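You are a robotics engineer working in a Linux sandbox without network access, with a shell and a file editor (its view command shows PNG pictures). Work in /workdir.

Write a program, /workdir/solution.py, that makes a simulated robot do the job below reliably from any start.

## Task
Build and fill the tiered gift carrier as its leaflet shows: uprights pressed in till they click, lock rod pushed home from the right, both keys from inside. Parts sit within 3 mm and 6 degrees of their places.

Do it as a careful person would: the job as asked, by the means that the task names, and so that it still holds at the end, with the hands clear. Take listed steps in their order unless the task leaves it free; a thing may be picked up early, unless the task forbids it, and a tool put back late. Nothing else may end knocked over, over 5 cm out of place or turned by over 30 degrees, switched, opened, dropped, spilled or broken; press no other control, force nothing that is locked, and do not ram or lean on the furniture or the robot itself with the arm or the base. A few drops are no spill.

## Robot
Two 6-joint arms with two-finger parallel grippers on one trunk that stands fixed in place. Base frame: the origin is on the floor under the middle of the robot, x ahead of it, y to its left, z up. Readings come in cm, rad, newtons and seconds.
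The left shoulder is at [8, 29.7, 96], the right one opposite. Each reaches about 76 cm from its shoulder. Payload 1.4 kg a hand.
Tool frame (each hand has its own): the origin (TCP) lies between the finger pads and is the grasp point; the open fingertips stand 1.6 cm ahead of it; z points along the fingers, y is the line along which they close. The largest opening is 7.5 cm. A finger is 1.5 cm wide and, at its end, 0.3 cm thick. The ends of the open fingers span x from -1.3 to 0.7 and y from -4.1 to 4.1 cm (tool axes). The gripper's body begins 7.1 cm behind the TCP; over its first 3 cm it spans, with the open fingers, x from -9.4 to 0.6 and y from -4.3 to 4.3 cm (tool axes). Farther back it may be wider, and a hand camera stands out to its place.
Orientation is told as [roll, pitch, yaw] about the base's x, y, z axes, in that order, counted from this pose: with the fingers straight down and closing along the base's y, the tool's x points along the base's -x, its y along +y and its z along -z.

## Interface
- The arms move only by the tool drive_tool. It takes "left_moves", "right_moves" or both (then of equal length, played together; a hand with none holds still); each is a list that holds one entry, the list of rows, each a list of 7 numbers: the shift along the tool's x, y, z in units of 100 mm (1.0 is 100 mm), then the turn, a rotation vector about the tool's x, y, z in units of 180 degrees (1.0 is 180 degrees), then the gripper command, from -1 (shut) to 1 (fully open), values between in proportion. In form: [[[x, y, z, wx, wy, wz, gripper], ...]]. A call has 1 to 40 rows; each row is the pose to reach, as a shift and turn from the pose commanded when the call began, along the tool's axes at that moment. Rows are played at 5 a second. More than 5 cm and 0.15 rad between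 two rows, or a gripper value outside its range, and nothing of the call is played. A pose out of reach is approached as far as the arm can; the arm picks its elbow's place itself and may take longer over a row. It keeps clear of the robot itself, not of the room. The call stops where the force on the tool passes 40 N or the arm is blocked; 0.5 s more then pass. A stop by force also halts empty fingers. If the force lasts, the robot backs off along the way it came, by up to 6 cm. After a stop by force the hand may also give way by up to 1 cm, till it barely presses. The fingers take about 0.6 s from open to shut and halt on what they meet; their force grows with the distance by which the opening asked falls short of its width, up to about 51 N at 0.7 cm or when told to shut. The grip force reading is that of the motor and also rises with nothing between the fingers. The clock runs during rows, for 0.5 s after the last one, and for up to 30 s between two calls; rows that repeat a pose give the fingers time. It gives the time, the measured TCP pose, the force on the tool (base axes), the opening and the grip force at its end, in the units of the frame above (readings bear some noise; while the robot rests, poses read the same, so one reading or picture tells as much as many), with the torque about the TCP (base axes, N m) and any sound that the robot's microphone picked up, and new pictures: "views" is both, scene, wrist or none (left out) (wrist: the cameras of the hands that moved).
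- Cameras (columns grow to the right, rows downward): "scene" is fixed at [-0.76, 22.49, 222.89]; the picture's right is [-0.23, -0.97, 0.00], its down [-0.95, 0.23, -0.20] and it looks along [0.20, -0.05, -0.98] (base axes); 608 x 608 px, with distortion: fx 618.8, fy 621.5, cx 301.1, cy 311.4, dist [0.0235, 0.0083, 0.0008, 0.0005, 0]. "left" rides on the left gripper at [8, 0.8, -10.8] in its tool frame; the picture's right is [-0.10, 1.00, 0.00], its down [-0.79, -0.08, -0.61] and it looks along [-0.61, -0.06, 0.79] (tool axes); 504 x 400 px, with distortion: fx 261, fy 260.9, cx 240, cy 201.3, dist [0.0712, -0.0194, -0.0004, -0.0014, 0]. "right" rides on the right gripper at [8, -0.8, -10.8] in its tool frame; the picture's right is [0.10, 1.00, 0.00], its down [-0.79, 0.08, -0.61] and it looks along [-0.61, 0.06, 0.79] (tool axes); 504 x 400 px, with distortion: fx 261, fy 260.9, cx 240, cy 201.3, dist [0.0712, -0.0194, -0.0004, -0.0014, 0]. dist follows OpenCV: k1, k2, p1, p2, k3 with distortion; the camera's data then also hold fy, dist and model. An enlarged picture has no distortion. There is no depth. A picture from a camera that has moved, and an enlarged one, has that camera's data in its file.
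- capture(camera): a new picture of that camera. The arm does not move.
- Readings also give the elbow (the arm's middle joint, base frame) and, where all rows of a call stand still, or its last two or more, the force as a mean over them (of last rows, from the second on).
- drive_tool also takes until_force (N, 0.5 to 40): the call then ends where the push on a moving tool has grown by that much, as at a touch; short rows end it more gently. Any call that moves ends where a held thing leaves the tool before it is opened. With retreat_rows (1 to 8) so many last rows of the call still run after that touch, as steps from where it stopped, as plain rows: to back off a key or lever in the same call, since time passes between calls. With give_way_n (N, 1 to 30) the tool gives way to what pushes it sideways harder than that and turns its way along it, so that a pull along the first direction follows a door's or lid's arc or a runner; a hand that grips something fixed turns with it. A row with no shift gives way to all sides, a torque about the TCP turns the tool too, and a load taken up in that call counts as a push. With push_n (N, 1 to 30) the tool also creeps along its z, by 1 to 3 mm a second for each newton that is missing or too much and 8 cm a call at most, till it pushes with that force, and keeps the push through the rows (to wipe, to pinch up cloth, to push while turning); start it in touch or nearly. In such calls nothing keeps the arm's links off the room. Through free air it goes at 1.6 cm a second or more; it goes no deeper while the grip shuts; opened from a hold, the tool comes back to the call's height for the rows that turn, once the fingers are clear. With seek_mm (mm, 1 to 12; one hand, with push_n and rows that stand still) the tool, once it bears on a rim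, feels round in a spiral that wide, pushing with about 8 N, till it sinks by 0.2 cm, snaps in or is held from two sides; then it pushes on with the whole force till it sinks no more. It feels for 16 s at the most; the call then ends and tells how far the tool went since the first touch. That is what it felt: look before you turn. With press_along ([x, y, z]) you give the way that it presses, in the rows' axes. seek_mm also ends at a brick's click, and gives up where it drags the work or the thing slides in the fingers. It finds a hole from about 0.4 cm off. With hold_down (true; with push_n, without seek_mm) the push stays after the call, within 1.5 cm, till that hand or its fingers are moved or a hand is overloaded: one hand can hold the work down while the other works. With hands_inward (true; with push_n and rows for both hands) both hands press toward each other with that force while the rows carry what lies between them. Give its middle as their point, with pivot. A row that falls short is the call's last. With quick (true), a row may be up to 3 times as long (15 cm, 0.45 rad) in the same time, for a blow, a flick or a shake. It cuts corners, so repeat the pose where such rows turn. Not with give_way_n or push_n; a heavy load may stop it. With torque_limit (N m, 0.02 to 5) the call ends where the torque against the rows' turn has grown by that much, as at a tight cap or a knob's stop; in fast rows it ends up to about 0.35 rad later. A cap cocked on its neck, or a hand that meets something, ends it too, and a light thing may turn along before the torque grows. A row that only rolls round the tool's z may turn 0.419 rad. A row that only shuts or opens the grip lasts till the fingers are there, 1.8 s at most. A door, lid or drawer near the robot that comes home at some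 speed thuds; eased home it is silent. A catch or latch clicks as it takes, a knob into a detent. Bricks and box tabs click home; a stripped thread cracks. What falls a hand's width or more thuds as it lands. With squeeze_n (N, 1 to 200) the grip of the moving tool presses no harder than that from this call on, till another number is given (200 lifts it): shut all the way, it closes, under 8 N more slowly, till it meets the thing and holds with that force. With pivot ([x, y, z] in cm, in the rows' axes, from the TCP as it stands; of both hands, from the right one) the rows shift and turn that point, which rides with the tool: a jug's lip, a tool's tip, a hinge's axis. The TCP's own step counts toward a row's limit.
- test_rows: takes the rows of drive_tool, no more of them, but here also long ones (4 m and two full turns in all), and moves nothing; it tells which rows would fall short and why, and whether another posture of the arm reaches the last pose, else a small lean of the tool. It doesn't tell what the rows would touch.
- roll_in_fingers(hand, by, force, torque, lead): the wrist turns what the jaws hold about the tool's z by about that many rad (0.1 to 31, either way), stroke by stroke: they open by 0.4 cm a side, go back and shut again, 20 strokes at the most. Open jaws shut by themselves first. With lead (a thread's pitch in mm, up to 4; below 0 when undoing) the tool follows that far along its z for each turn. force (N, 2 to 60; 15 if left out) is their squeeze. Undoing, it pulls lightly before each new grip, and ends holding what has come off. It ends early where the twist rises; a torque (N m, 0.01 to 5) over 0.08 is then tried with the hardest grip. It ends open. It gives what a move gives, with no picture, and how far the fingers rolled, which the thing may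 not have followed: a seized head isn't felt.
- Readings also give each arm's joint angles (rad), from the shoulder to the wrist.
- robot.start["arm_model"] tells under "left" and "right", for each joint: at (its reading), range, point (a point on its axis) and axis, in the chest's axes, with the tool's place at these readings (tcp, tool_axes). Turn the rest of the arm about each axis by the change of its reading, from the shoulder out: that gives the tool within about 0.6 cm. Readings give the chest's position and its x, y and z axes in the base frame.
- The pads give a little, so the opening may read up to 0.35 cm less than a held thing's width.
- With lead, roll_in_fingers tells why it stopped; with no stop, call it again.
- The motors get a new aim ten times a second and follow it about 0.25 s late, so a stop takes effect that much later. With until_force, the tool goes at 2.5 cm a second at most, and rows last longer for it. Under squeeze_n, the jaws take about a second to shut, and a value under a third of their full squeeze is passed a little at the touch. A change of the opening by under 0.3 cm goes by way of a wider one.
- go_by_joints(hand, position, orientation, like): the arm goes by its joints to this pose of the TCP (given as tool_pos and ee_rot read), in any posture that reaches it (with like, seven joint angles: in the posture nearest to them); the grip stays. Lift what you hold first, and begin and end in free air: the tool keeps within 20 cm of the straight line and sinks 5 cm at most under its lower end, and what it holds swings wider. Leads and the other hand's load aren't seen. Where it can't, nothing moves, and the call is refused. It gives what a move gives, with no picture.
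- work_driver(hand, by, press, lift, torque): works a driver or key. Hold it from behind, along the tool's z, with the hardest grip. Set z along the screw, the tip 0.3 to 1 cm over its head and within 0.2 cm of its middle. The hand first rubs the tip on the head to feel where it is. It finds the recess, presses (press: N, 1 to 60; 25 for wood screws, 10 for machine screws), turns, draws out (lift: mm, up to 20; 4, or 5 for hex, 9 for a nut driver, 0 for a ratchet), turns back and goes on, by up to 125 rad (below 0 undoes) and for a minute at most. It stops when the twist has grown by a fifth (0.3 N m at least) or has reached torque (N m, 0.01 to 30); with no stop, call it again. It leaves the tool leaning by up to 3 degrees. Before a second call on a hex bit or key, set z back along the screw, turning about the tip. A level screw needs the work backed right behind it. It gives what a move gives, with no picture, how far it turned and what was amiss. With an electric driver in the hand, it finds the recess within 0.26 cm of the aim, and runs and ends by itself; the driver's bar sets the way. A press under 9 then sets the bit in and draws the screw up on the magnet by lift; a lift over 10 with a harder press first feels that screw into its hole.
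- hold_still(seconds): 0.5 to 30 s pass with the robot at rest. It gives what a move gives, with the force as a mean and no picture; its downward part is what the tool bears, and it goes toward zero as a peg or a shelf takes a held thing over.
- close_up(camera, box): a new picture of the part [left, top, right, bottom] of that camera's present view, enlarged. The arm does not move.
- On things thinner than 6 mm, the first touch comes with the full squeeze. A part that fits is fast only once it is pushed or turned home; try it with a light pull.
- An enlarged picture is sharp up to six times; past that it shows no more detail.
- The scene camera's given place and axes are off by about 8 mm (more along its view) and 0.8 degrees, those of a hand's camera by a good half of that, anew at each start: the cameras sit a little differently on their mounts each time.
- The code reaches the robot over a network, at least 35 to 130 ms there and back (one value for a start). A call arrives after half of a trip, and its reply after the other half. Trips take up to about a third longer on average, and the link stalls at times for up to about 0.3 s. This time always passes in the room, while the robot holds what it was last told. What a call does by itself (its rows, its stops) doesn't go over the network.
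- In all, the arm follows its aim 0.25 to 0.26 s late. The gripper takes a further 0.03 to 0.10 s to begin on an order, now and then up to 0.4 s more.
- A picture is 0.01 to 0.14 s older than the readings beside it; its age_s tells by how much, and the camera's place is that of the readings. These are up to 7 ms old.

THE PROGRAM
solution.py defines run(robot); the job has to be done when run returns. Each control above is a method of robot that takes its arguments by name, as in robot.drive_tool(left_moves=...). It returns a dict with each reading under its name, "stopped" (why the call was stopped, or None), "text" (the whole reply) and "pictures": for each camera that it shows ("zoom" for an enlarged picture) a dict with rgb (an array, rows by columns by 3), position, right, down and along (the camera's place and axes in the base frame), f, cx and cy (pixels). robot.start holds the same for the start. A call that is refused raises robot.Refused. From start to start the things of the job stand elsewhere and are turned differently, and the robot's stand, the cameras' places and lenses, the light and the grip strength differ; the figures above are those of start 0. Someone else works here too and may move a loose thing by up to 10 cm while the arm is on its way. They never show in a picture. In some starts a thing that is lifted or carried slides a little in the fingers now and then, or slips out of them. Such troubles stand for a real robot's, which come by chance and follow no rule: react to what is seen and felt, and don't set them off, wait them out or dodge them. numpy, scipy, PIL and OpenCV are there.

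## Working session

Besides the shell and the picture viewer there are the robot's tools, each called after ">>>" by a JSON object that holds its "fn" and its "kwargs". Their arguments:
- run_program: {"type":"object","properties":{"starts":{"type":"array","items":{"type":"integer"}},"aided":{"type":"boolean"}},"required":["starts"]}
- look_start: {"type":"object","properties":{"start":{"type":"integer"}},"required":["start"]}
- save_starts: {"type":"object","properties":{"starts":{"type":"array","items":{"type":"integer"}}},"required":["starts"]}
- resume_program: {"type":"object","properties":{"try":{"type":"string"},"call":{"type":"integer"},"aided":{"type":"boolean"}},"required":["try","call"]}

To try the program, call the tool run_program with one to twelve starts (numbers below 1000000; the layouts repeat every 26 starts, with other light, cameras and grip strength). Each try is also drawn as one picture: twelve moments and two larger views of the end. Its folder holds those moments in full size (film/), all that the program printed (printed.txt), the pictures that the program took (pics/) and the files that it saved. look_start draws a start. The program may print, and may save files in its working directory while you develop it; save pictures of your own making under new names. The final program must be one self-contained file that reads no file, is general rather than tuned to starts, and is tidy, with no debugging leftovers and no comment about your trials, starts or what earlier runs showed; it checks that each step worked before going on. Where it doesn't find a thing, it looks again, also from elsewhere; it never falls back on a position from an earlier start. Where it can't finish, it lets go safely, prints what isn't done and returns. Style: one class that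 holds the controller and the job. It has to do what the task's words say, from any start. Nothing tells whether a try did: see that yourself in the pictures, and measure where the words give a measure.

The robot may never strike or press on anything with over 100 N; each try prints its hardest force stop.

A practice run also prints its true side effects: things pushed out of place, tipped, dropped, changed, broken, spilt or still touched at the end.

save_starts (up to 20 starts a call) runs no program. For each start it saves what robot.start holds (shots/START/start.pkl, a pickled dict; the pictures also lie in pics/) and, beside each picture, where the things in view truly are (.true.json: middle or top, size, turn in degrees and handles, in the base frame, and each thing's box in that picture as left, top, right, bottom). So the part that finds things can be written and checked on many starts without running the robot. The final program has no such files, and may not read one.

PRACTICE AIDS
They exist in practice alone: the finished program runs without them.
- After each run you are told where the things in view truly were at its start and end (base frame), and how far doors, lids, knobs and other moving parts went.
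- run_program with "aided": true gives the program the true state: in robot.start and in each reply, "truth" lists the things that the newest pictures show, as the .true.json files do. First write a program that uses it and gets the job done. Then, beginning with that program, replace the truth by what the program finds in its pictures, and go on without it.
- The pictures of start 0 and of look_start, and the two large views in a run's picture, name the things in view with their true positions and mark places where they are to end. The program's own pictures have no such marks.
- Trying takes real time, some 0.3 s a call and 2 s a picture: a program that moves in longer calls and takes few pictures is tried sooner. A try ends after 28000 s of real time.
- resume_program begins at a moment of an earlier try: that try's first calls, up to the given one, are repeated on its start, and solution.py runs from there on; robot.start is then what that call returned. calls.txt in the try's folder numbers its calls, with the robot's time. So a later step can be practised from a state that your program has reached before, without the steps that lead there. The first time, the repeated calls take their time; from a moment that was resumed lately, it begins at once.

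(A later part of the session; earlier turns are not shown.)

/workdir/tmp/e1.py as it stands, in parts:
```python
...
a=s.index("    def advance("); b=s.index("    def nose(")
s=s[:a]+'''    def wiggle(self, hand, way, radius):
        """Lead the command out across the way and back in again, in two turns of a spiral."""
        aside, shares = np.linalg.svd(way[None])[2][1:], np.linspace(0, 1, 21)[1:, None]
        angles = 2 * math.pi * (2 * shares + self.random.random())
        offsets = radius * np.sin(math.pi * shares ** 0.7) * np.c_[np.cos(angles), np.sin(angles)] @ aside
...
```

```bash
cd /workdir && cat dev/addon.py dev/conf.py dev/sub.py; cat sm l2; cat dev/replay.py
```

```text
# development add-on: logging, overlays, checkpoints (never part of the final program)
import glob,pickle,time,os,sys,traceback,json
np.set_printoptions(precision=2,suppress=True,linewidth=190)
_lib=open('/workdir/dev/lib.py').read().split('\n',2)[2]; exec(_lib); np.set_printoptions(precision=2,suppress=True,linewidth=190)
LOG=open('log.txt','a',buffering=1); T0=time.time()
RAW=open('raw.pkl','ab')
_print=print
def log(*a): _print(*a,file=LOG)
class Spy:
    def __init__(s,robot,n=0): s.r=robot; s.n=n; s.start=robot.start; s.Refused=robot.Refused; s.last=s.arm=robot.start; s.time=robot.start['time']
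    def __getattr__(s,name):
        f=getattr(s.r,name)
        def call(**kw):
            s.n+=1; s.last=f(**kw); s.time=s.last.get('time',s.time)
            if 'left_tool_pos' in s.last: s.arm=s.last
            pickle.dump(dict(n=s.n,name=name,kw=kw,r={k:v for k,v in s.last.items() if k!='pictures'},cams={k:camera_frame(p) for k,p in (s.last.get('pictures') or {}).items()}),RAW); RAW.flush()
            return s.last
        return call
def f3(v): return '['+' '.join('%.2f'%x for x in np.ravel(v))+']'
def rel(F): return f3(F[:3,3])+f3(turn_of(F)/DEG)
class Dev(CarrierBuilder):
    depth=0
    def say(s,*a): log('%4d %6.1f %4.0f '%(s.robot.n,s.robot.time,time.time()-T0)+'  '*s.depth+' '.join(map(str,a)))
    def play(s,hand,aims,opening=None,**o):
        r0=hand.reading; a0=hand.aim
        try: CarrierBuilder.play(s,hand,aims,opening,**o)
        finally: s.report(hand,aims,o,r0,a0)
    def report(s,hand,aims,o,r0,a0):
        R=s.robot.arm
        pickle.dump(dict(n=s.robot.n,name='aim',hand=hand.name,aim=hand.aim,a0=a0,r0=r0,reading=hand.reading,q=hand.angles,load=hand.load and hand.load.name,rows=len(aims)),RAW)
        extra=[l for l in R['text'].split('\n') if not l.startswith(('time','left','right','chest'))]
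        s.say('mv',hand.name[0],len(aims),'cmd',f3(aims[-1][:3,3]-a0[:3,3]),'got',f3(hand.reading[:3,3]-r0[:3,3]),'lead',f3(hand.aim[:3,3]-hand.reading[:3,3]),'F',np.round(R[hand.name+'_contact_force'],1),'op %.2f/%.2f'%(hand.opening,hand.asked),','.join(o),' | '.join(extra)[:170],s.off(hand))
    def off(s,hand):
        a=getattr(s,'adv',None)
        if not a: return ''
        tool,point=a; B=s.pose_of(s.base)[:3,:3].T
        return 'nose'+f3(B@(apply(s.pose_of(hand),point)-apply(tool,point)))+f3(B@turn_of(s.pose_of(hand)[:3,:3]@tool[:3,:3].T)/DEG)
    def see(s,view,nodes,*a,**k):
        if not nodes: return
        t=time.time(); before=[inverse(s.pose_of(view.camera))@s.pose_of(n) for n in nodes]
        CarrierBuilder.see(s,view,nodes,*a,**k)
        txt=' '.join('%s:%.2f/%d(%.1f)'%(getattr(n,'name','jaw'),n.match,n.amount,10*np.linalg.norm(apply(b,n.shape.middle)-apply(inverse(view.frame)@s.pose_of(n),n.shape.middle))) for n,b in zip(nodes,before) if n.amount)
        s.say('see',view.camera.name,'f%d'%view.f,'%.1fs'%(time.time()-t),txt)
        known=[p for p in s.parts if p.known and not any(p is n for n in nodes)]
        im=draw(view,s.bodies(list(nodes)+known),[b for h in s.hands for b in s.robot_bodies(h)] if hasattr(nodes[0],'name') else [])
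        cv2.putText(im,'%d %s'%(s.robot.n,view.camera.name),(4,16),0,0.55,(0,255,255),2)
        cv2.imwrite('v%04d.jpg'%view.n,im)
    def picture(s,camera,points=None):
        before=[h.reading for h in s.hands]; view=CarrierBuilder.picture(s,camera,points); view.n=s.robot.n
        if camera.parent:
            d=apart(camera.parent.reading@camera.local,camera_frame(s.robot.last['pictures']['zoom']))
            if d[0]>0.35: s.say('DRIFT %.2f %.2f'%(d[0],d[1]/DEG))
        if s.robot.last.get('truth'): s.truth=s.robot.last['truth']
        return view
    def true_rel(s,part):
        T=[t for t in getattr(s,'truth',[])]; b=[t for t in T if t['name']=='carrier base']
        return T,b
    def save(s,tag):
        s.note(s.robot.hold_still(seconds=0.5))
        robot=s.robot; s.robot=None; reply=getattr(s,'reply',None); s.reply=None
        pickle.dump(dict(d=s.__dict__,n=robot.n,start={k:v for k,v in robot.start.items()}),open('ck_%04d_%s.pkl'%(robot.n,tag),'wb')); s.robot=robot; s.reply=reply
        open('/workdir/dev/index.txt','a').write(json.dumps([robot.time,robot.arm['left_tool_pos'],robot.arm['right_tool_pos'],os.path.abspath('ck_%04d_%s.pkl'%(robot.n,tag))])+'\n')
def wrap(name):
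    def method(s,*a,**k):
        args=[getattr(x,'name',None) or (getattr(x,'part',None) and x.part.name) or (f3(x[:3,3]) if getattr(x,'shape',0)==(4,4) else '') for x in a]
        s.say('>'+name,*args); s.depth+=1
        if name=='advance': s.adv=(a[1],a[3] if len(a)>3 else (0,0,0))
        try: r=getattr(CarrierBuilder,name)(s,*a,**k)
        except Setback as e: s.say('SETBACK',e); raise
        finally:
            s.depth-=1
            if name=='advance': s.adv=None
        if name=='choose': s.say('plan',r and (r.hand.name,'cost %.2f'%r.cost,'staged' if r.staged else '','w',r.grip.width,'z',f3(r.pick[:3,2])))
        elif r is not None and name not in QUIET: s.say('<'+name,r if not isinstance(r,float) else '%.2f'%r)
        if name in AFTER: AFTER[name](s,*a)
        return r
    setattr(Dev,name,method)
def after_line(s,hand,step,place,*a):
    part=hand.load; s.say('off',rel(inverse(place)@inverse(s.site(step))@s.pose_of(part)),'held',rel(inverse(s.pose_of(hand))@s.pose_of(part)))
def after_do(s,step):
    s.say('DONE',step.name,getattr(s,'mis','[]'))
def misfit(s,step):
    o,a=CarrierBuilder.misfit(s,step); s.mis=f3(o)+'%.1f'%(a/DEG); s.say('misfit',s.mis); return o,a
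Dev.misfit=misfit
def print(*a): log(*a)
AFTER=dict(line_up=after_line,do=after_do); QUIET=('travel','park')
exec(open('/workdir/dev/conf.py').read())
for _n in WRAP:
    if hasattr(CarrierBuilder,_n): wrap(_n)
def run(robot):
    st=robot.start
    if st['time']>0:
        rows=[json.loads(l) for l in open('/workdir/dev/index.txt')]
        path=[r[3] for r in rows if abs(r[0]-st['time'])<0.3 and np.abs(np.r_[r[1],r[2]]-np.r_[st['left_tool_pos'],st['right_tool_pos']]).max()<0.08][-1]
        ck=pickle.load(open(path,'rb')); c=Dev.__new__(Dev); c.__dict__=ck['d']; c.robot=Spy(robot,ck['n']); c.robot.start=ck['start']; c.depth=0
        refresh(c); c.note(st); log('resumed',path)
    else:
        c=Dev(Spy(robot)); c.done=-1
    try: main(c)
    except Exception: traceback.print_exc(file=LOG); _print(traceback.format_exc()[-150:])
def refresh(c):
    c.kinds,old,c.steps=all_kinds(),c.steps,leaflet()
    for p in c.parts: p.kind=c.kinds[p.name]; p.shape=p.kind.shape
    for k,(a,b) in enumerate(zip(c.steps,old)):
        if hasattr(b,'part'): a.part,a.seat,a.done=b.part,b.seat,b.done
        elif k<c.done:
            a.part=min((p for p in c.parts if p.name==a.kind),key=lambda p:apart(c.pose_of(p),c.pose_of(c.base)@a.place)[0]); a.done=True
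            a.seat=min((a.place@t for t in a.part.kind.twins),key=lambda F:apart(c.pose_of(c.base)@F,c.pose_of(a.part))[1])
            c.attach(a.part,c.base,c.pose_of(c.base)@a.seat,0.05,0.3)
    f=CarrierBuilder(c.robot); c.links,c.palm,c.jaws=f.links,f.palm,f.jaws
    for k,v in f.__dict__.items(): c.__dict__.setdefault(k,v)
    for a,b in zip(c.hands+c.parts,f.hands+f.parts):
        for k,v in b.__dict__.items(): a.__dict__.setdefault(k,v)
WRAP='survey overview scan take choose withdraw let_go set_down put_away advance snap_in line_up insert do park travel recover push_home confirm back_out search_table attempt finish'.split()
STOP=16
def main(c):
    try:
        if c.done<0: c.survey(); c.done=0; c.save('survey')
        while c.done<min(STOP,len(c.steps)):
            c.do(c.steps[c.done]); c.done+=1; c.save('s%d'%c.done)
    except Setback as e: _print('Stopped',e)
    c.finish()
    _print('done',c.done)
def sub(p,*pairs):
    p='/workdir/'+p; s=open(p).read()
    for a,b in zip(pairs[::2],pairs[1::2]):
        assert s.count(a)==1,(p,a,s.count(a)); s=s.replace(a,b)
    open(p,'w').write(s)
#!/bin/bash
# sm run : one line a step (V=1), else only the troubles
for r in $(ls -d /workdir/runs/$1*); do python3 - $r <<'PY'
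import sys,re,os
out=[];adv=None;V=os.environ.get('V');n=0;w=[0,0,0];T=0
for l in open(sys.argv[1]+'/log.txt'):
    w=l.split()
    if not w or not w[0].isdigit():
        if 'Error' in l: out.append('\n'+l.strip()[:150])
        continue
    n=int(w[0]); t=' '.join(w[3:]); T=w[2]
    if t.startswith('>do'): out.append('\n%d %s:'%(n,t[4:]))
    elif t.startswith('plan'): out.append('NOPLAN' if 'None' in t else re.sub(r"plan \('(.)\w+', 'cost ([\d.]+)', '(\w?)\w*', 'w', ([\d.]+).*",r"\1\2\3/w\4",t))
    elif t.startswith('>advance'): adv=n
    elif t.startswith('<advance'): out.append('a%d%s'%(n-adv,'' if w[4]=='True' else 'FAIL'))
    elif t.startswith('SETBACK'):
        if not out or not out[-1].startswith('!%d'%n): out.append('!%d %s!'%(n,t[8:90]))
    elif t.startswith('DONE'): out.append('= '+re.sub(r'(?<!\d)0\.','.',t[t.index('['):]))
    elif t.startswith(('>push','>observe','>recover','>put_away','>set_down','>scan','NOTE')): out.append(t.split()[0] if not t.startswith('NOTE') else t)
    if 'heard' in t: out.append('~'+re.search(r'heard: (\w+)',t).group(1))
L=' '.join(out).split('\n')
def odd(l): return '!' in l or 'FAIL' in l or 'Error' in l or 'NOTE' in l or 'thud' in l or re.search(r' a\d\d',l) or l.count('>scan')>4
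print('==',os.path.basename(sys.argv[1]),'calls',n,'real',T,'done',sum(' = ' in l for l in L))
for l in L:
    if l.strip() and (V or odd(l)): print(l[:int(os.environ.get('W',420))])
PY
done
#!/bin/bash
# l2 run from to : shorter log
W=400 ./lg $1 $2 $3 | grep -v "^[a-z0]" | grep -vE ">park|>attempt|>choose" | sed -E 's/ op [0-9./]+//; s/cmd \[[^]]*\] got \[[^]]*\] //; s/held.*//; s/(base|upr|rou|slo|tin|fin|lid|rod|bar|key)[a-z]*:/\1/g' | cut -c1-${W:-170}
# offline replay: Tape(run) is a robot that returns the recorded replies
exec(open('/workdir/dev/full.py').read())
class Tape:
    class Refused(Exception): pass
    def __init__(s,run):
        s.d=sorted(glob.glob('/workdir/runs/%s'%run) or glob.glob('/workdir/runs/%s*'%run))[0]; s.R=[e for e in raw(run) if e['name']!='aim']
        class U(pickle.Unpickler):
            def find_class(q,m,n): return globals().get(n) or super().find_class(m,n)
        s.start=U(open(sorted(glob.glob(s.d+'/ck_*'))[0],'rb')).load()['start']; s.n=0
        fs=sorted(glob.glob(s.d+'/pics/*zoom.json'),key=lambda f:int(os.path.basename(f).split('_')[0])); cl=[e for e in s.R if e['name']=='close_up']
        s.pics={e['n']:f for e,f in zip(cl,fs[-len(cl):])}; s.by={e['n']:e for e in s.R}
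    def pic(s,n):
        f=s.pics[n]; p=json.load(open(f)); p['rgb']=cv2.imread(f[:-4]+'png')[...,::-1]; return p
    def view(s,c,n):
        "notes the moves up to call n and gives its view"
        for k in range(s.n+1,n):
            if s.by[k]['name']!='close_up': c.note(s.by[k]['r'])
        s.n=n; name=s.by[n]['kw']['camera']; cam=c.scene if name=='scene' else [h.camera for h in c.hands if h.name==name][0]
        v=make_view(s.pic(n),c.pose_of(cam)); v.camera=cam; v.n=n; return v
    def shots(s): return [(n,s.by[n]['kw']['camera']) for n in s.pics]
    def truth(s,upto):
        out=[]
        for n in range(1,upto+1):
            for t in s.by[n]['r'].get('truth') or []:
                out=[o for o in out if o['name']!=t['name'] or np.linalg.norm(np.subtract(o['centre'],t['centre']))>1.5]+[t]
        return out
def errors(c,T):
    out=[]
    for p in c.known():
        m=apply(c.pose_of(p),p.shape.middle); L=[apply(F,p.shape.middle) for k,F in filter(None,map(from_truth,T)) if k==p.name]
        if L: out.append('%s%s'%(p.name[:3],np.round(min((m-l for l in L),key=np.linalg.norm),1)))
    return ' '.join(out)
def scores(c): return ' '.join('%s%.2f'%(p.name[:3],p.match) for p in c.known() if p.amount>6)
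```

```bash
cd /workdir && for s in 2 9 27 5; do echo == $s; ./sm 027_start$s 2>&1 | cut -c1-220 | head -50; done
```

```text
== 2
== 027_start2 calls 1196 real 1992 done 14
>scan >scan >scan >scan >scan 
297 slotted tray: r0.39/w0.45 a10 a0FAIL a0FAIL a0FAIL a0FAIL !368 it does not go in! >recover >put_away >set_down a8 r0.93/w0.45 a8 a10 a8 a24FAIL a27FAIL a13FAIL !548 it does not go in! >recover >put_away >set_down a6 
619 left tea finger: r2.92/w2.97 a22FAIL a6 = [-.06 .01 .10].8 
834 lock rod: r1.24/w1.45 a16 !883 the carrier has moved! !886 the carrier has moved! >recover >put_away >set_down a4 r2.11/w1.45 !919 stopped in row 3 (right hand): the force on the tool passed its limit at 40 N (the! >
1041 left key: l1.56/w1.4 !1051 it is not held as it should be! >recover l2.75/w1.16 !1074 it is not held as it should be! >recover l2.85/w1.16 !1091 it has been moved! >recover l2.99/w1.16 !1113 it is not held as it sho
== 027_start27 calls 459 real 1000 done 1
24 left upright: r0.69/w3.6 !33 it has been moved! >recover r0.83/w3.6 !64 the carrier has moved! !65 the carrier has moved! >recover >put_away >set_down a4 r0.74/w3.6 !111 the carrier has moved! >recover >put_away >set_
221 right upright: r1.92/w3.6 !226 it has been moved! >recover r3.71/w3.6 !253 the carrier has moved! >recover >put_away >set_down a4 r1.03/w3.6 a8 a13 a15 ~snap !378 it does not sit in its place! >recover r1.39/w3.6 !40
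== 027_start29 calls 921 real 1447 done 16
125 round-welled tray: l0.65/w0.45 a4 a27FAIL a8 a5 = [.06 -.00 -.03].2 
247 back right tin: l0.90/w4.18 !252 it has been moved! >recover l0.90/w4.18 a3 = [.03 .03 .09].7 
348 slotted tray: r0.42/w0.45 a4 !382 the carrier has moved! !385 the carrier has moved! >recover >put_away >set_down a3 r1.04/w0.45 a18FAIL a13FAIL a13 a13 a9 = [.04 -.05 .07].5 
678 lock rod: r3.81/w1.45 a10 a6 a4 >push_home = [-.02 -.11 .02].5 
== 9
== 027_start9 calls 516 real 1112 done 0
>scan >scan >scan >scan >scan >scan >scan >scan >scan >scan >scan >scan 
68 left upright: r0.92/w3.6 a20FAIL a19FAIL a28FAIL a13FAIL !244 it does not go in! >recover >put_away !250 no hand gets there! >recover >put_away !255 no hand gets there! >recover >put_away >set_down a3 l1.13/w3.6 !288 
== 27
== 027_start27 calls 459 real 1000 done 1
24 left upright: r0.69/w3.6 !33 it has been moved! >recover r0.83/w3.6 !64 the carrier has moved! !65 the carrier has moved! >recover >put_away >set_down a4 r0.74/w3.6 !111 the carrier has moved! >recover >put_away >set_
221 right upright: r1.92/w3.6 !226 it has been moved! >recover r3.71/w3.6 !253 the carrier has moved! >recover >put_away >set_down a4 r1.03/w3.6 a8 a13 a15 ~snap !378 it does not sit in its place! >recover r1.39/w3.6 !40
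== 5
== 027_start5 calls 157 real 443 done 1
>scan >scan >scan >scan >scan 
60 right upright: r0.53/w3.6 !68 it has been moved! >recover r1.70/w3.6 !80 it has been moved! >recover r1.79/w3.6 !92 it has been moved! >recover r2.21/w3.6 !105 it has been moved! >recover r3.70/w3.6 !117 it has been m
```

```bash
cd /workdir && ./l2 027_start2 297 372 | head -130
```

```text
297 >do slotted tray
297 plan ('right', 'cost .39', '', 'w', .45, 'z', '[.02 .59 -.81]')
297 >take slotted
297 >travel left [4.00 55.00 100.00]
300 mv l 58 lead [-.14 -.05 .12] F [ 0.6 -2.8 -1.2] 
300 >travel right [32.35 -13.31 82.60] 
301 mv r 1 lead [-.05 .01 .07] F [-0.6 -0.5 0.1] 
304 mv r 48 lead [-.11 -.06 -.15] F [ 0.3 -0.7 1. ] 
305 see right f266 1.4s base.65/32(2.8) upr.92/12(2.6) rou.80/75(2.8) tin.69/13(2.8) tin1.00/8(2.8) tin.52/10(3.1) slo.91/469(2.2) fin.84/49(2.6) lid.72/56(4.3) rod.61/21
306 see right f317 1.1s base.64/38(0.1) upr.96/14(0.1) rou.86/89(0.1) tin.99/5(0.0) tin.48/17(0.1) tin1.00/9(0.1) tin.56/12(0.1) slo.90/490(0.0) fin.92/54(0.2) lid.78/67(
307 mv r 4 lead [.04 -.06 -.16] F [-0.9 -0.6 0.9] 
308 see right f266 0.9s base.79/19(1.0) upr.98/8(1.0) rou.99/35(1.0) slo.88/420(0.9) lid.81/32(1.0) rod.64/3(0.9) bar.89/29(1.0) key.91/107(0.9)
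309 mv r 3 lead [.24 .06 -.16] F [ 0.8 0.4 -0.5] 
310 mv r 1 lead [.21 .05 -.14] F [-0.7 -0.4 0.3] 
311 mv r 1 lead [.18 .04 -.14] F [ 0.4 -0.3 -0.3] squeeze_n 
312 mv r 4 lead [.90 .38 .70] F [ 0.5 -0.6 -2. ] 
313 see right f266 0.5s upr.88/11(1.1) rou.80/25(1.2) slo.92/382(0.5) lid.77/32(1.8) bar.54/16(1.5) key.90/113(1.0)
313 >insert slotted slotted tray
313 >travel right [32.27 13.97 99.26]
315 mv r 31 lead [.61 .41 .51] F [ 1.3 0.6 -1.1] 
316 see right f266 0.2s slo.90/381(0.1)
316 >line_up right slotted tray [.00 .00 20.80] 
317 mv r 1 lead [.64 .47 .92] F [-0.5 -0.8 -2.2] 
318 see scene f1531 2.3s base.79/132(0.1) rou.94/117(0.2) slo.30/35(0.0) fin.81/153(0.0) lid.93/371(0.1) rod.99/65(0.0) bar.94/74(0.0)
318 see scene f1531 1.1s base.79/132(0.1) rou.94/117(0.2) slo.30/35(0.0) fin.81/153(0.0) lid.93/371(0.1) rod.99/65(0.0) bar.94/74(0.0)
319 see right f266 0.2s slo.90/381(0.0)
319 off [.15 -.09 -.45][-.50 -.71 -.18] 
319 >line_up right slotted tray [.00 .00 19.20] 
320 mv r 1 lead [.55 .38 .85] F [ 1.2 2.5 -0.1] 
321 mv r 1 lead [.48 .34 .90] F [-0.8 -2.5 -2.6] 
322 see scene f1553 0.3s base.78/129(0.0) rou.93/106(0.1) slo.23/42(0.0) fin.80/155(0.0) lid.89/378(0.1) rod.99/61(0.0) bar.95/102(0.0)
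322 see scene f1553 1.2s base.77/129(0.0) rou.93/106(0.1) slo.23/42(0.0) fin.80/155(0.0) lid.89/378(0.1) rod.99/61(0.0) bar.95/102(0.0)
323 see right f266 0.1s slo.92/381(0.1)
323 off [-.06 .09 .00][.37 .21 .06] 
323 >advance right [32.29 13.99 94.85] 
324 mv r 1 lead [.47 .28 .62] F [-2.1 -2.8 -2.3] nose[-.10 .04 2.77][.37 .27 .12]
325 mv r 1 lead [.32 .26 .28] F [-0.9 -1.5 0.7] nose[-.06 .18 2.78][.37 .50 -.10]
326 mv r 1 lead [.20 .26 .04] F [-0.8 0.3 -0.7] nose[-.04 .14 2.75][.27 .38 -.09]
327 mv r 20 lead [.27 .19 .01] F [ 0.2 -0.9 0.1] nose[-.09 .05 2.76][.03 .45 -.21]
328 mv r 20 lead [.23 .20 -.02] F [ 0.4 -0.4 1.1] nose[-.09 .09 2.79][.03 .33 -.10]
329 mv r 1 lead [.14 .14 .02] F [-0.5 -0.8 1.4] nose[-.09 .09 2.77][.03 .33 -.10]
330 mv r 20 lead [.14 .12 .01] F [-0.5 -0.8 1.1] nose[-.13 .10 2.79][.19 .21 .20]
331 mv r 1 lead [-.02 .09 .05] F [-1. -0.3 0.2] nose[-.08 .17 2.78][.18 .27 .09]
332 mv r 20 lead [.48 .49 .93] F [-0.8 -0.8 -2.1] nose[.54 -.35 1.74][-.93 -1.57 -.44]
333 mv r 2 lead [.79 .77 1.20] F [0.7 0.3 0.1] nose[.43 -.34 -.02][-.67 -1.01 -.41]
333 <advance True
333 >line_up right slotted tray [.00 .00 16.40] 
334 mv r 1 lead [1.01 1.06 1.19] F [-1.9 -3.3 -2.2] 
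335 mv r 1 lead [.94 1.39 1.52] F [ 0.8 -1. 0.6] 
336 mv r 1 lead [1.04 1.63 1.76] F [-0.5 -3.2 -2.2] 
337 mv r 1 lead [1.11 1.81 1.95] F [-1.6 -2.4 -1.9] 
338 mv r 2 lead [.67 .93 1.44] F [ 0.2 -0.5 -1.2] 
339 see scene f1575 1.7s base.77/164(0.8) upr.25/9(0.8) rou.92/93(0.9) slo.11/43(0.0) fin.82/157(0.0) lid.84/371(0.1) rod.99/58(0.0) bar.97/127(0.0)
339 see scene f1575 1.5s base.78/164(0.8) upr.25/9(0.8) rou.92/93(0.9) slo.11/43(0.0) fin.82/157(0.0) lid.84/371(0.1) rod.99/58(0.0) bar.97/127(0.0)
340 see right f266 0.2s slo.91/381(0.3)
341 mv r 1 lead [.72 1.24 1.15] F [1. 1.1 0.1] 
342 mv r 1 lead [.72 1.50 .97] F [-1.8 -3.7 -1.8] 
343 mv r 1 lead [.69 1.66 .95] F [-2.2 -4.5 -1.2] 
344 mv r 1 lead [.66 1.81 .92] F [-0.8 -3.7 -0.8] 
345 see scene f1583 0.4s base.80/160(0.1) upr.30/7(0.0) rou.89/73(0.1) slo.23/50(0.0) fin.80/158(0.0) lid.79/366(0.0) rod.99/52(0.0) bar.97/144(0.0)
345 see scene f1583 1.5s base.81/161(1.2) upr.29/8(1.1) rou.93/77(1.2) slo.23/50(0.0) fin.80/158(0.0) lid.80/364(0.0) rod.99/52(0.0) bar.97/144(0.0)
346 see right f266 0.3s slo.91/381(0.1)
346 off [.20 .05 .04][.02 -.26 -.20] 
346 >advance right [32.28 14.11 85.13] 
346 <advance False
347 mv r 1 lead [.65 1.76 .94] F [-0.9 -2.3 -1. ] 
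347 >line_up right slotted tray [.00 .00 16.40] 
348 mv r 1 lead [.59 1.82 .99] F [-0.6 -2.5 -1. ] 
349 see scene f1583 1.0s base.80/162(2.0) upr.35/7(1.9) rou.93/75(2.1) slo.26/51(0.0) fin.79/158(0.0) lid.77/366(0.0) rod.99/52(0.0) bar.97/147(0.0)
349 see scene f1583 0.9s base.82/162(2.2) upr.35/8(2.0) rou.93/75(2.3) slo.26/51(0.0) fin.79/158(0.0) lid.77/366(0.0) rod.99/52(0.0) bar.97/147(0.0)
350 see right f266 0.5s slo.90/381(0.2)
351 mv r 1 lead [.44 1.93 1.09] F [-1.4 -4.2 -1.4] 
352 mv r 1 lead [.32 2.02 1.16] F [-0.2 -4. -1.4] 
353 mv r 1 lead [.21 1.91 1.28] F [-1.2 -5.7 -2. ] 
354 see scene f1582 0.3s base.77/158(0.2) rou.90/64(0.2) slo.27/52(0.0) fin.81/158(0.0) lid.78/361(0.0) rod.99/51(0.0) bar.97/155(0.0)
354 see scene f1582 0.9s base.80/161(3.7) rou.95/69(3.8) slo.27/52(0.0) fin.81/158(0.0) lid.78/361(0.0) rod.99/51(0.0) bar.97/155(0.0)
355 see right f266 0.3s slo.92/380(0.1)
355 off [-.09 .11 -.12][.00 -.25 -.06] 
355 >advance right [32.21 14.39 85.12] 
355 <advance False
356 mv r 1 lead [.21 1.91 1.24] F [-0.6 -4.5 -1.2] 
356 >line_up right slotted tray [.00 .00 16.40] 
357 mv r 1 lead [.10 1.83 1.29] F [-1. -2.2 -2.1] 
358 see scene f1582 0.8s base.79/156(2.9) rou.93/71(3.0) slo.55/49(1.7) fin.81/158(0.0) lid.78/362(0.0) rod.99/51(0.0) bar.97/155(0.0)
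358 see scene f1582 0.7s base.82/162(3.8) rou.93/72(3.8) slo.55/49(1.7) fin.81/158(0.0) lid.78/362(0.0) rod.99/51(0.0) bar.97/155(0.0)
359 see right f266 0.3s slo.92/382(0.4)
360 see scene f1582 1.0s base.81/150(0.4) rou.94/63(0.5) slo.57/52(0.0) fin.80/158(0.0) lid.78/355(0.0) rod.99/48(0.0) bar.97/158(0.0)
360 see scene f1582 2.4s base.81/152(0.9) rou.94/64(0.9) slo.57/52(0.0) fin.80/158(0.0) lid.78/355(0.0) rod.99/48(0.0) bar.97/158(0.0)
361 see right f266 0.2s slo.91/381(0.1)
361 off [.11 .07 -.04][.02 -.07 .38] 
361 >advance right [32.21 14.76 85.13] 
361 <advance False
362 mv r 1 lead [.11 1.82 1.32] F [-0.1 -2.3 -1.8] 
362 >line_up right slotted tray [.00 .00 16.40] 
363 see scene f1582 2.3s base.80/152(0.4) rou.95/62(0.4) slo.55/52(0.1) fin.79/158(0.0) lid.77/354(0.0) rod.99/48(0.0) bar.97/160(0.0)
363 see scene f1582 1.8s base.79/149(0.4) rou.95/62(0.5) slo.55/52(0.1) fin.79/158(0.0) lid.77/354(0.0) rod.99/48(0.0) bar.97/160(0.0)
364 see right f266 0.4s upr.15/3(0.0) slo.91/381(0.1)
364 off [.14 .06 -.07][.03 -.10 .35] 
364 >advance right [32.21 14.80 85.13] 
364 <advance False
365 mv r 1 lead [.12 1.82 1.33] F [ 0.7 -2.2 -0.8] 
365 >back_out right slotted tray 
366 mv r 1 lead [.18 1.85 1.51] F [-0.8 -3.4 -1.7] 
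367 mv r 4 lead [.44 1.92 1.72] F [-0.5 -2.9 -1.2] 
368 mv r 3 lead [.19 .59 .49] F [ 1.8 1.9 -1.4] 
368 SETBACK it does not go in
368 SETBACK it does not go in
368 >recover
368 >overview
369 see scene f1070 0.4s base.67/91(1.3) rou.90/83(1.3) tin.75/13(1.4) slo.63/55(0.6) fin.90/107(0.0) lid.97/198(0.0) rod.98/109(0.0) bar.96/74(0.0)
369 see scene f1070 1.0s base.67/91(1.6) rou.90/83(1.5) tin.81/13(1.6) slo.63/55(0.6) fin.90/107(0.0) lid.97/198(0.0) rod.98/109(0.0) bar.96/74(0.0)
370 see scene f1070 0.6s base.66/90(0.2) rou.94/83(0.1) tin.88/13(0.2) slo.58/55(0.0) fin.90/107(0.0) lid.96/198(0.0) rod.98/109(0.0) bar.96/74(0.0)
370 see scene f1070 1.6s base.66/90(0.4) rou.94/83(0.3) tin.82/13(0.4) slo.58/55(0.0) fin.90/107(0.0) lid.96/198(0.0) rod.98/109(0.0) bar.96/74(0.0)
```

```bash
cd /workdir && ls runs/027_start2 | head -8; ls runs/027_start2/film | head -30; python3 dev/moves.py 027_start2 | head -40
```

```text
calls.txt
ck_0030_survey.pkl
ck_0064_s1.pkl
ck_0124_s2.pkl
ck_0176_s3.pkl
ck_0207_s4.pkl
ck_0236_s5.pkl
ck_0267_s6.pkl
00_0s.png
01_83s.png
02_133s.png
03_210s.png
04_298s.png
05_465s.png
06_657s.png
07_954s.png
08_1117s.png
09_1381s.png
10_1614s.png
11_1931s.png
027_start2 348 base[0.  0.4 0. ] y-1 353 base[0.  0.4 0. ] y+0 452 base[0.1 0.4 0. ] y-1 504 base[0.1 0.5 0. ] y-1 525 base[-0.2 -0.4  0. ] y+0 535 base[0.3 0.3 0. ] y+1 867 base[0.  0.4 0. ] y-1 872 base[0.1 0.5 0. ] y+0 873 base[0.1 0.4 0. ] y+0 874 base[0.4 2.3 0. ] y-1 875 base[0.5 2.3 0. ] y-1 876 base[0.2 0.8 0. ] y+0 884 base[0.2 0.4 0. ] y+0
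027_start27 214 base[-0.1 -0.4  0. ] y+1 374 base[0.1 0.  0. ] y+2 399 base[-0.1 -1.1  0.7] y+0 401 base[-0.3  0.2  0.1] y-3 403 base[0.5 0.1 0.1] y-1 406 base[ 0.8 -1.   0. ] y-1 410 base[ 0.7 -0.5 -0.2] y-1 411 base[ 0.3 -0.9  0.7] y+0 412 base[ 0.6  1.7 -0.5] y-1 413 base[-1.1 -3.8  0.9] y+1 419 base[ 0.8  1.6 -0.4] y-1 420 base[-0.9 -3.7  1. ] y+2 426 base[ 0.8  1.6 -0.5] y-1 432 base[ 0.1  2.1 -0.5] y-1
027_start29 117 base[-0.3 -0.5  0. ] y-1 168 base[-0.5 -0.2  0. ] y+0 447 base[-0.2 -0.4  0. ] y-1 489 base[-0.1 -0.4  0. ] y-1 491 base[-0.1 -0.5  0. ] y+0
```

```bash
cd /workdir && cat dev/tr.py; cat dev/full.py; sed -n 1,80p dev/lib.py; python3 dev/tr.py 027_start2 slotted 313 346 | cut -c1-200 | head -30
```

```text
# tr.py run name n0 n1 : true poses in the base's frame
exec(open('/workdir/dev/lib.py').read()); import sys
R=raw(sys.argv[1]); B=None
for e in R:
    T=e.get('r',{}).get('truth') if e['name']!='aim' else None
    if not T: continue
    for t in T:
        if t['name']=='carrier base': B=flat(*t['centre'][:2],74,t['yaw']*DEG)
    if B is not None and int(sys.argv[3])<=e['n']<=int(sys.argv[4]):
        out=[]
        for t in T:
            if sys.argv[2] in t['name']:
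                p=apply(inverse(B),t['centre'])
                if np.hypot(*p[:2])<float(os.environ.get('R',13)): out.append('%s y%.0f z%s'%(np.round(p,2),(t['yaw']-yaw_of(B)/DEG+90)%180-90,np.round(np.array(t['foot_top_z'])-74,2)))
        print(e['n'],e['kw'].get('camera'),' | '.join(out))
exec(open('/workdir/dev/lib.py').read())
exec(compile(''.join(open(f).read() for f in sorted(glob.glob('/workdir/src/[f-z]_*.py'))),'class','exec'))
import json
def ck(pat):
    class U(pickle.Unpickler):
        def find_class(s,m,n): return globals().get(n) or super().find_class(m,n)
    d=U(open(sorted(glob.glob(pat))[-1],'rb')).load(); c=CarrierBuilder.__new__(CarrierBuilder); c.__dict__=d['d']; c.robot=Record(start=d['start'])
    c.kinds,old,c.steps=all_kinds(),c.steps,leaflet()
    for a,b in zip(c.steps,old):
        if hasattr(b,'part'): a.part,a.seat,a.done=b.part,b.seat,b.done
    for p in c.parts: p.kind=c.kinds[p.name]; p.shape=p.kind.shape
    f=CarrierBuilder(c.robot); c.links,c.palm,c.jaws=f.links,f.palm,f.jaws
    return c
def shot(c,run,n):
    "the view of call n of a run, with the readings of then"
    R=raw(run); e=[e for e in R if e['n']==n and e['name']=='close_up'][0]; c.note([x['r'] for x in R if x['n']<n and x['name']=='drive_tool'][-1])
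    k=[x['n'] for x in R if x['name']=='close_up'].index(n); d=glob.glob('/workdir/runs/%s*'%run)[0]
    f=sorted(glob.glob(d+'/pics/*zoom.json'),key=lambda f:int(os.path.basename(f).split('_')[0]))[-len([x for x in R if x['name']=='close_up']):][k]
    p=json.load(open(f)); p['rgb']=cv2.imread(f[:-4]+'png')[...,::-1]; cam=c.scene if e['kw']['camera']=='scene' else [h.camera for h in c.hands if h.name==e['kw']['camera']][0]
    v=make_view(p,c.pose_of(cam)); v.camera=cam; return v
def wire(view,bodies,im=None,col=(0,255,255)):
    if im is None: im=(255*(view.rgb[...,::-1]/255.)**0.7).astype(np.uint8).copy()
    for shape,F in bodies:
        for piece in shape.pieces:
            u,dp=project(view,apply(F,piece))
            if dp.min()>2: cv2.polylines(im,[cv2.convexHull(u.round().astype(np.int32))],True,col,1,cv2.LINE_AA)
    return im
import glob,pickle,time,os
for _f in sorted(glob.glob('/workdir/src/[a-e]_*.py')): exec(compile(open(_f).read(),_f,'exec'))
np.set_printoptions(precision=3,suppress=True,linewidth=170)
def load(pat): return pickle.load(open(sorted(glob.glob(pat))[0],'rb'))
def draw(view,bodies,others=(),col=(0,255,0),im=None,s=1,res=True):
    if im is None:
        im=(255*(view.rgb[...,::-1]/255.)**0.7).astype(np.uint8)
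        im=cv2.resize(im,None,fx=s,fy=s,interpolation=cv2.INTER_CUBIC) if s!=1 else im.copy()
    e=visible_edges(view,bodies,others) if bodies else None
    if e is None or len(e.owner)==0: return im
    st,tr=edge_steps(view,e,1.5)
    for u,a,b in zip(e.pixels,st,tr):
        c=col if (not res or (abs(a)<1.5 and b>0.5)) else (0,0,255)
        cv2.circle(im,tuple(np.round(((u+0.5)*s-0.5)*16).astype(int)),12,c,-1,cv2.LINE_AA,4)
    return im
def mont(ims,cols,out='/workdir/tmp/a.png',scale=1):
    H=max(i.shape[0] for i in ims); W=max(i.shape[1] for i in ims)
    rows=(len(ims)+cols-1)//cols; M=np.zeros((rows*H,cols*W,3),np.uint8)
    for k,i in enumerate(ims): M[k//cols*H:k//cols*H+i.shape[0],k%cols*W:k%cols*W+i.shape[1]]=i
    if scale!=1: M=cv2.resize(M,None,fx=scale,fy=scale,interpolation=cv2.INTER_AREA)
    cv2.imwrite(out,M)
def from_truth(t):
    x,y,z=t['centre']; a=t['yaw']*DEG; n=t['name']; z0=t['foot_top_z'][0]
    k={'carrier base':'base','round-welled tray':'round','slotted tray':'slotted','little tea tin':'tin','wrapped tea finger':'finger','carrier lid':'lid','lock rod':'rod','carrier handle bar':'bar','brass handle key':'key','carrier upright':'upright'}.get(n)
    if k is None: return None
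    F=flat(x,y,z0,a)
    if k=='rod': F=flat(x,y,z,a)@pose((0,0,0),turn(-Y*1.35*DEG))@pose((8.75,0,0))
    if k=='key': F=F@pose((-0.45,0,0))
    if k=='upright': F=flat(x,y,z,a)@pose((0,0,0),turn(Y*math.pi/2))@pose((0,0,-8.15))
    return k,F
def tool_pose(r,h): return pose(r[h+'_tool_pos'],Rotation.from_euler('xyz',r[h+'_ee_rot']).as_matrix()@np.diag([-1.,1,-1]))
def hand_bodies(S,T,op): return [(S['jaw1'],T@pose(Y*op/2)),(S['jaw0'],T@pose(-Y*op/2)),(S['palm'],T)]
def view_of(p): return make_view(p,camera_frame(p))
def raw(run):
    out=[]; f=open(sorted(glob.glob('/workdir/runs/%s/raw.pkl'%run) or glob.glob('/workdir/runs/%s*/raw.pkl'%run))[0],'rb')
    try:
        while True: out.append(pickle.load(f))
    except EOFError: return out
def scatter(x,y,c=None,size=230,title=''):
    im=np.full((size,size,3),255,np.uint8); mx,my=np.abs(x).max()*1.05+1e-9,np.abs(y).max()*1.05+1e-9
    cv2.line(im,(size//2,0),(size//2,size),(200,200,200)); cv2.line(im,(0,size//2),(size,size//2),(200,200,200)); cv2.rectangle(im,(0,0),(size-1,size-1),(0,0,0))
    for k,(a,b) in enumerate(zip(x,y)): cv2.circle(im,(int(size/2*(1+a/mx)),int(size/2*(1-b/my))),2,(0,0,255) if c is not None and c[k] else (160,0,0),-1)
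    cv2.putText(im,'%s x%.3g y%.3g'%(title,mx,my),(3,12),0,0.4,(0,0,0)); return im
313 right 
314 None [ 3.92  1.01 26.5 ] y-2 z[23.  29.9]
315 None [-0.18 -1.13 21.9 ] y0 z[19.3 24.4]
316 right [-0.18 -1.13 21.9 ] y0 z[19.3 24.4]
317 None [-0.44 -0.55 22.2 ] y0 z[19.7 24.6]
318 scene [-0.44 -0.55 22.2 ] y0 z[19.7 24.6]
319 right [-0.44 -0.55 22.2 ] y0 z[19.7 24.6]
320 None [-0.65 -0.47 21.1 ] y0 z[18.7 23.5]
321 None [-0.65 -0.47 21.  ] y0 z[18.6 23.5]
322 scene [-0.65 -0.47 21.  ] y0 z[18.6 23.5]
323 right [-0.65 -0.47 21.  ] y0 z[18.6 23.5]
324 None [-0.65 -0.47 21.  ] y0 z[18.6 23.5]
325 None [-0.65 -0.47 21.  ] y0 z[18.6 23.5]
326 None [-0.65 -0.47 21.  ] y0 z[18.6 23.4]
327 None [-0.65 -0.47 21.  ] y0 z[18.6 23.4]
328 None [-0.65 -0.47 21.  ] y0 z[18.6 23.4]
329 None [-0.65 -0.47 21.  ] y0 z[18.6 23.4]
330 None [-0.66 -0.37 21.  ] y0 z[18.6 23.4]
331 None [-0.66 -0.37 21.  ] y0 z[18.6 23.5]
332 None [-0.09 -1.02 19.9 ] y0 z[17.4 22.4]
333 None [-0.1  -0.92 18.2 ] y0 z[15.8 20.7]
334 None [-0.12 -0.82 18.2 ] y0 z[15.7 20.6]
335 None [-0.15 -0.52 17.8 ] y0 z[15.4 20.3]
336 None [-0.15 -0.52 17.9 ] y0 z[15.5 20.4]
337 None [-0.05 -0.51 17.9 ] y0 z[15.5 20.4]
338 None [-0.05 -0.51 18.6 ] y0 z[16.2 21.1]
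339 scene [-0.05 -0.51 18.6 ] y0 z[16.2 21.1]
340 right [-0.05 -0.51 18.6 ] y0 z[16.2 21.1]
341 None [-0.06 -0.41 18.4 ] y0 z[15.9 20.8]
342 None [-0.06 -0.41 18.3 ] y-1 z[15.9 20.8]
```

```bash
cd /workdir && python3 - <<'E'
import cv2,numpy as np
ims=[cv2.imread('runs/027_start2/v%04d.jpg'%n) for n in (318,322,323,339)]
ims=[cv2.resize(i,(int(i.shape[1]*600/i.shape[0]),600)) for i in ims]
w=max(ims[0].shape[1]+ims[1].shape[1],ims[2].shape[1]+ims[3].shape[1])
r=[np.hstack(ims[:2]),np.hstack(ims[2:])]
r=[np.pad(x,((0,0),(0,w-x.shape[1]),(0,0))) for x in r]
cv2.imwrite('tmp/a.png',np.vstack(r))
E
```

```text
(no output)
```

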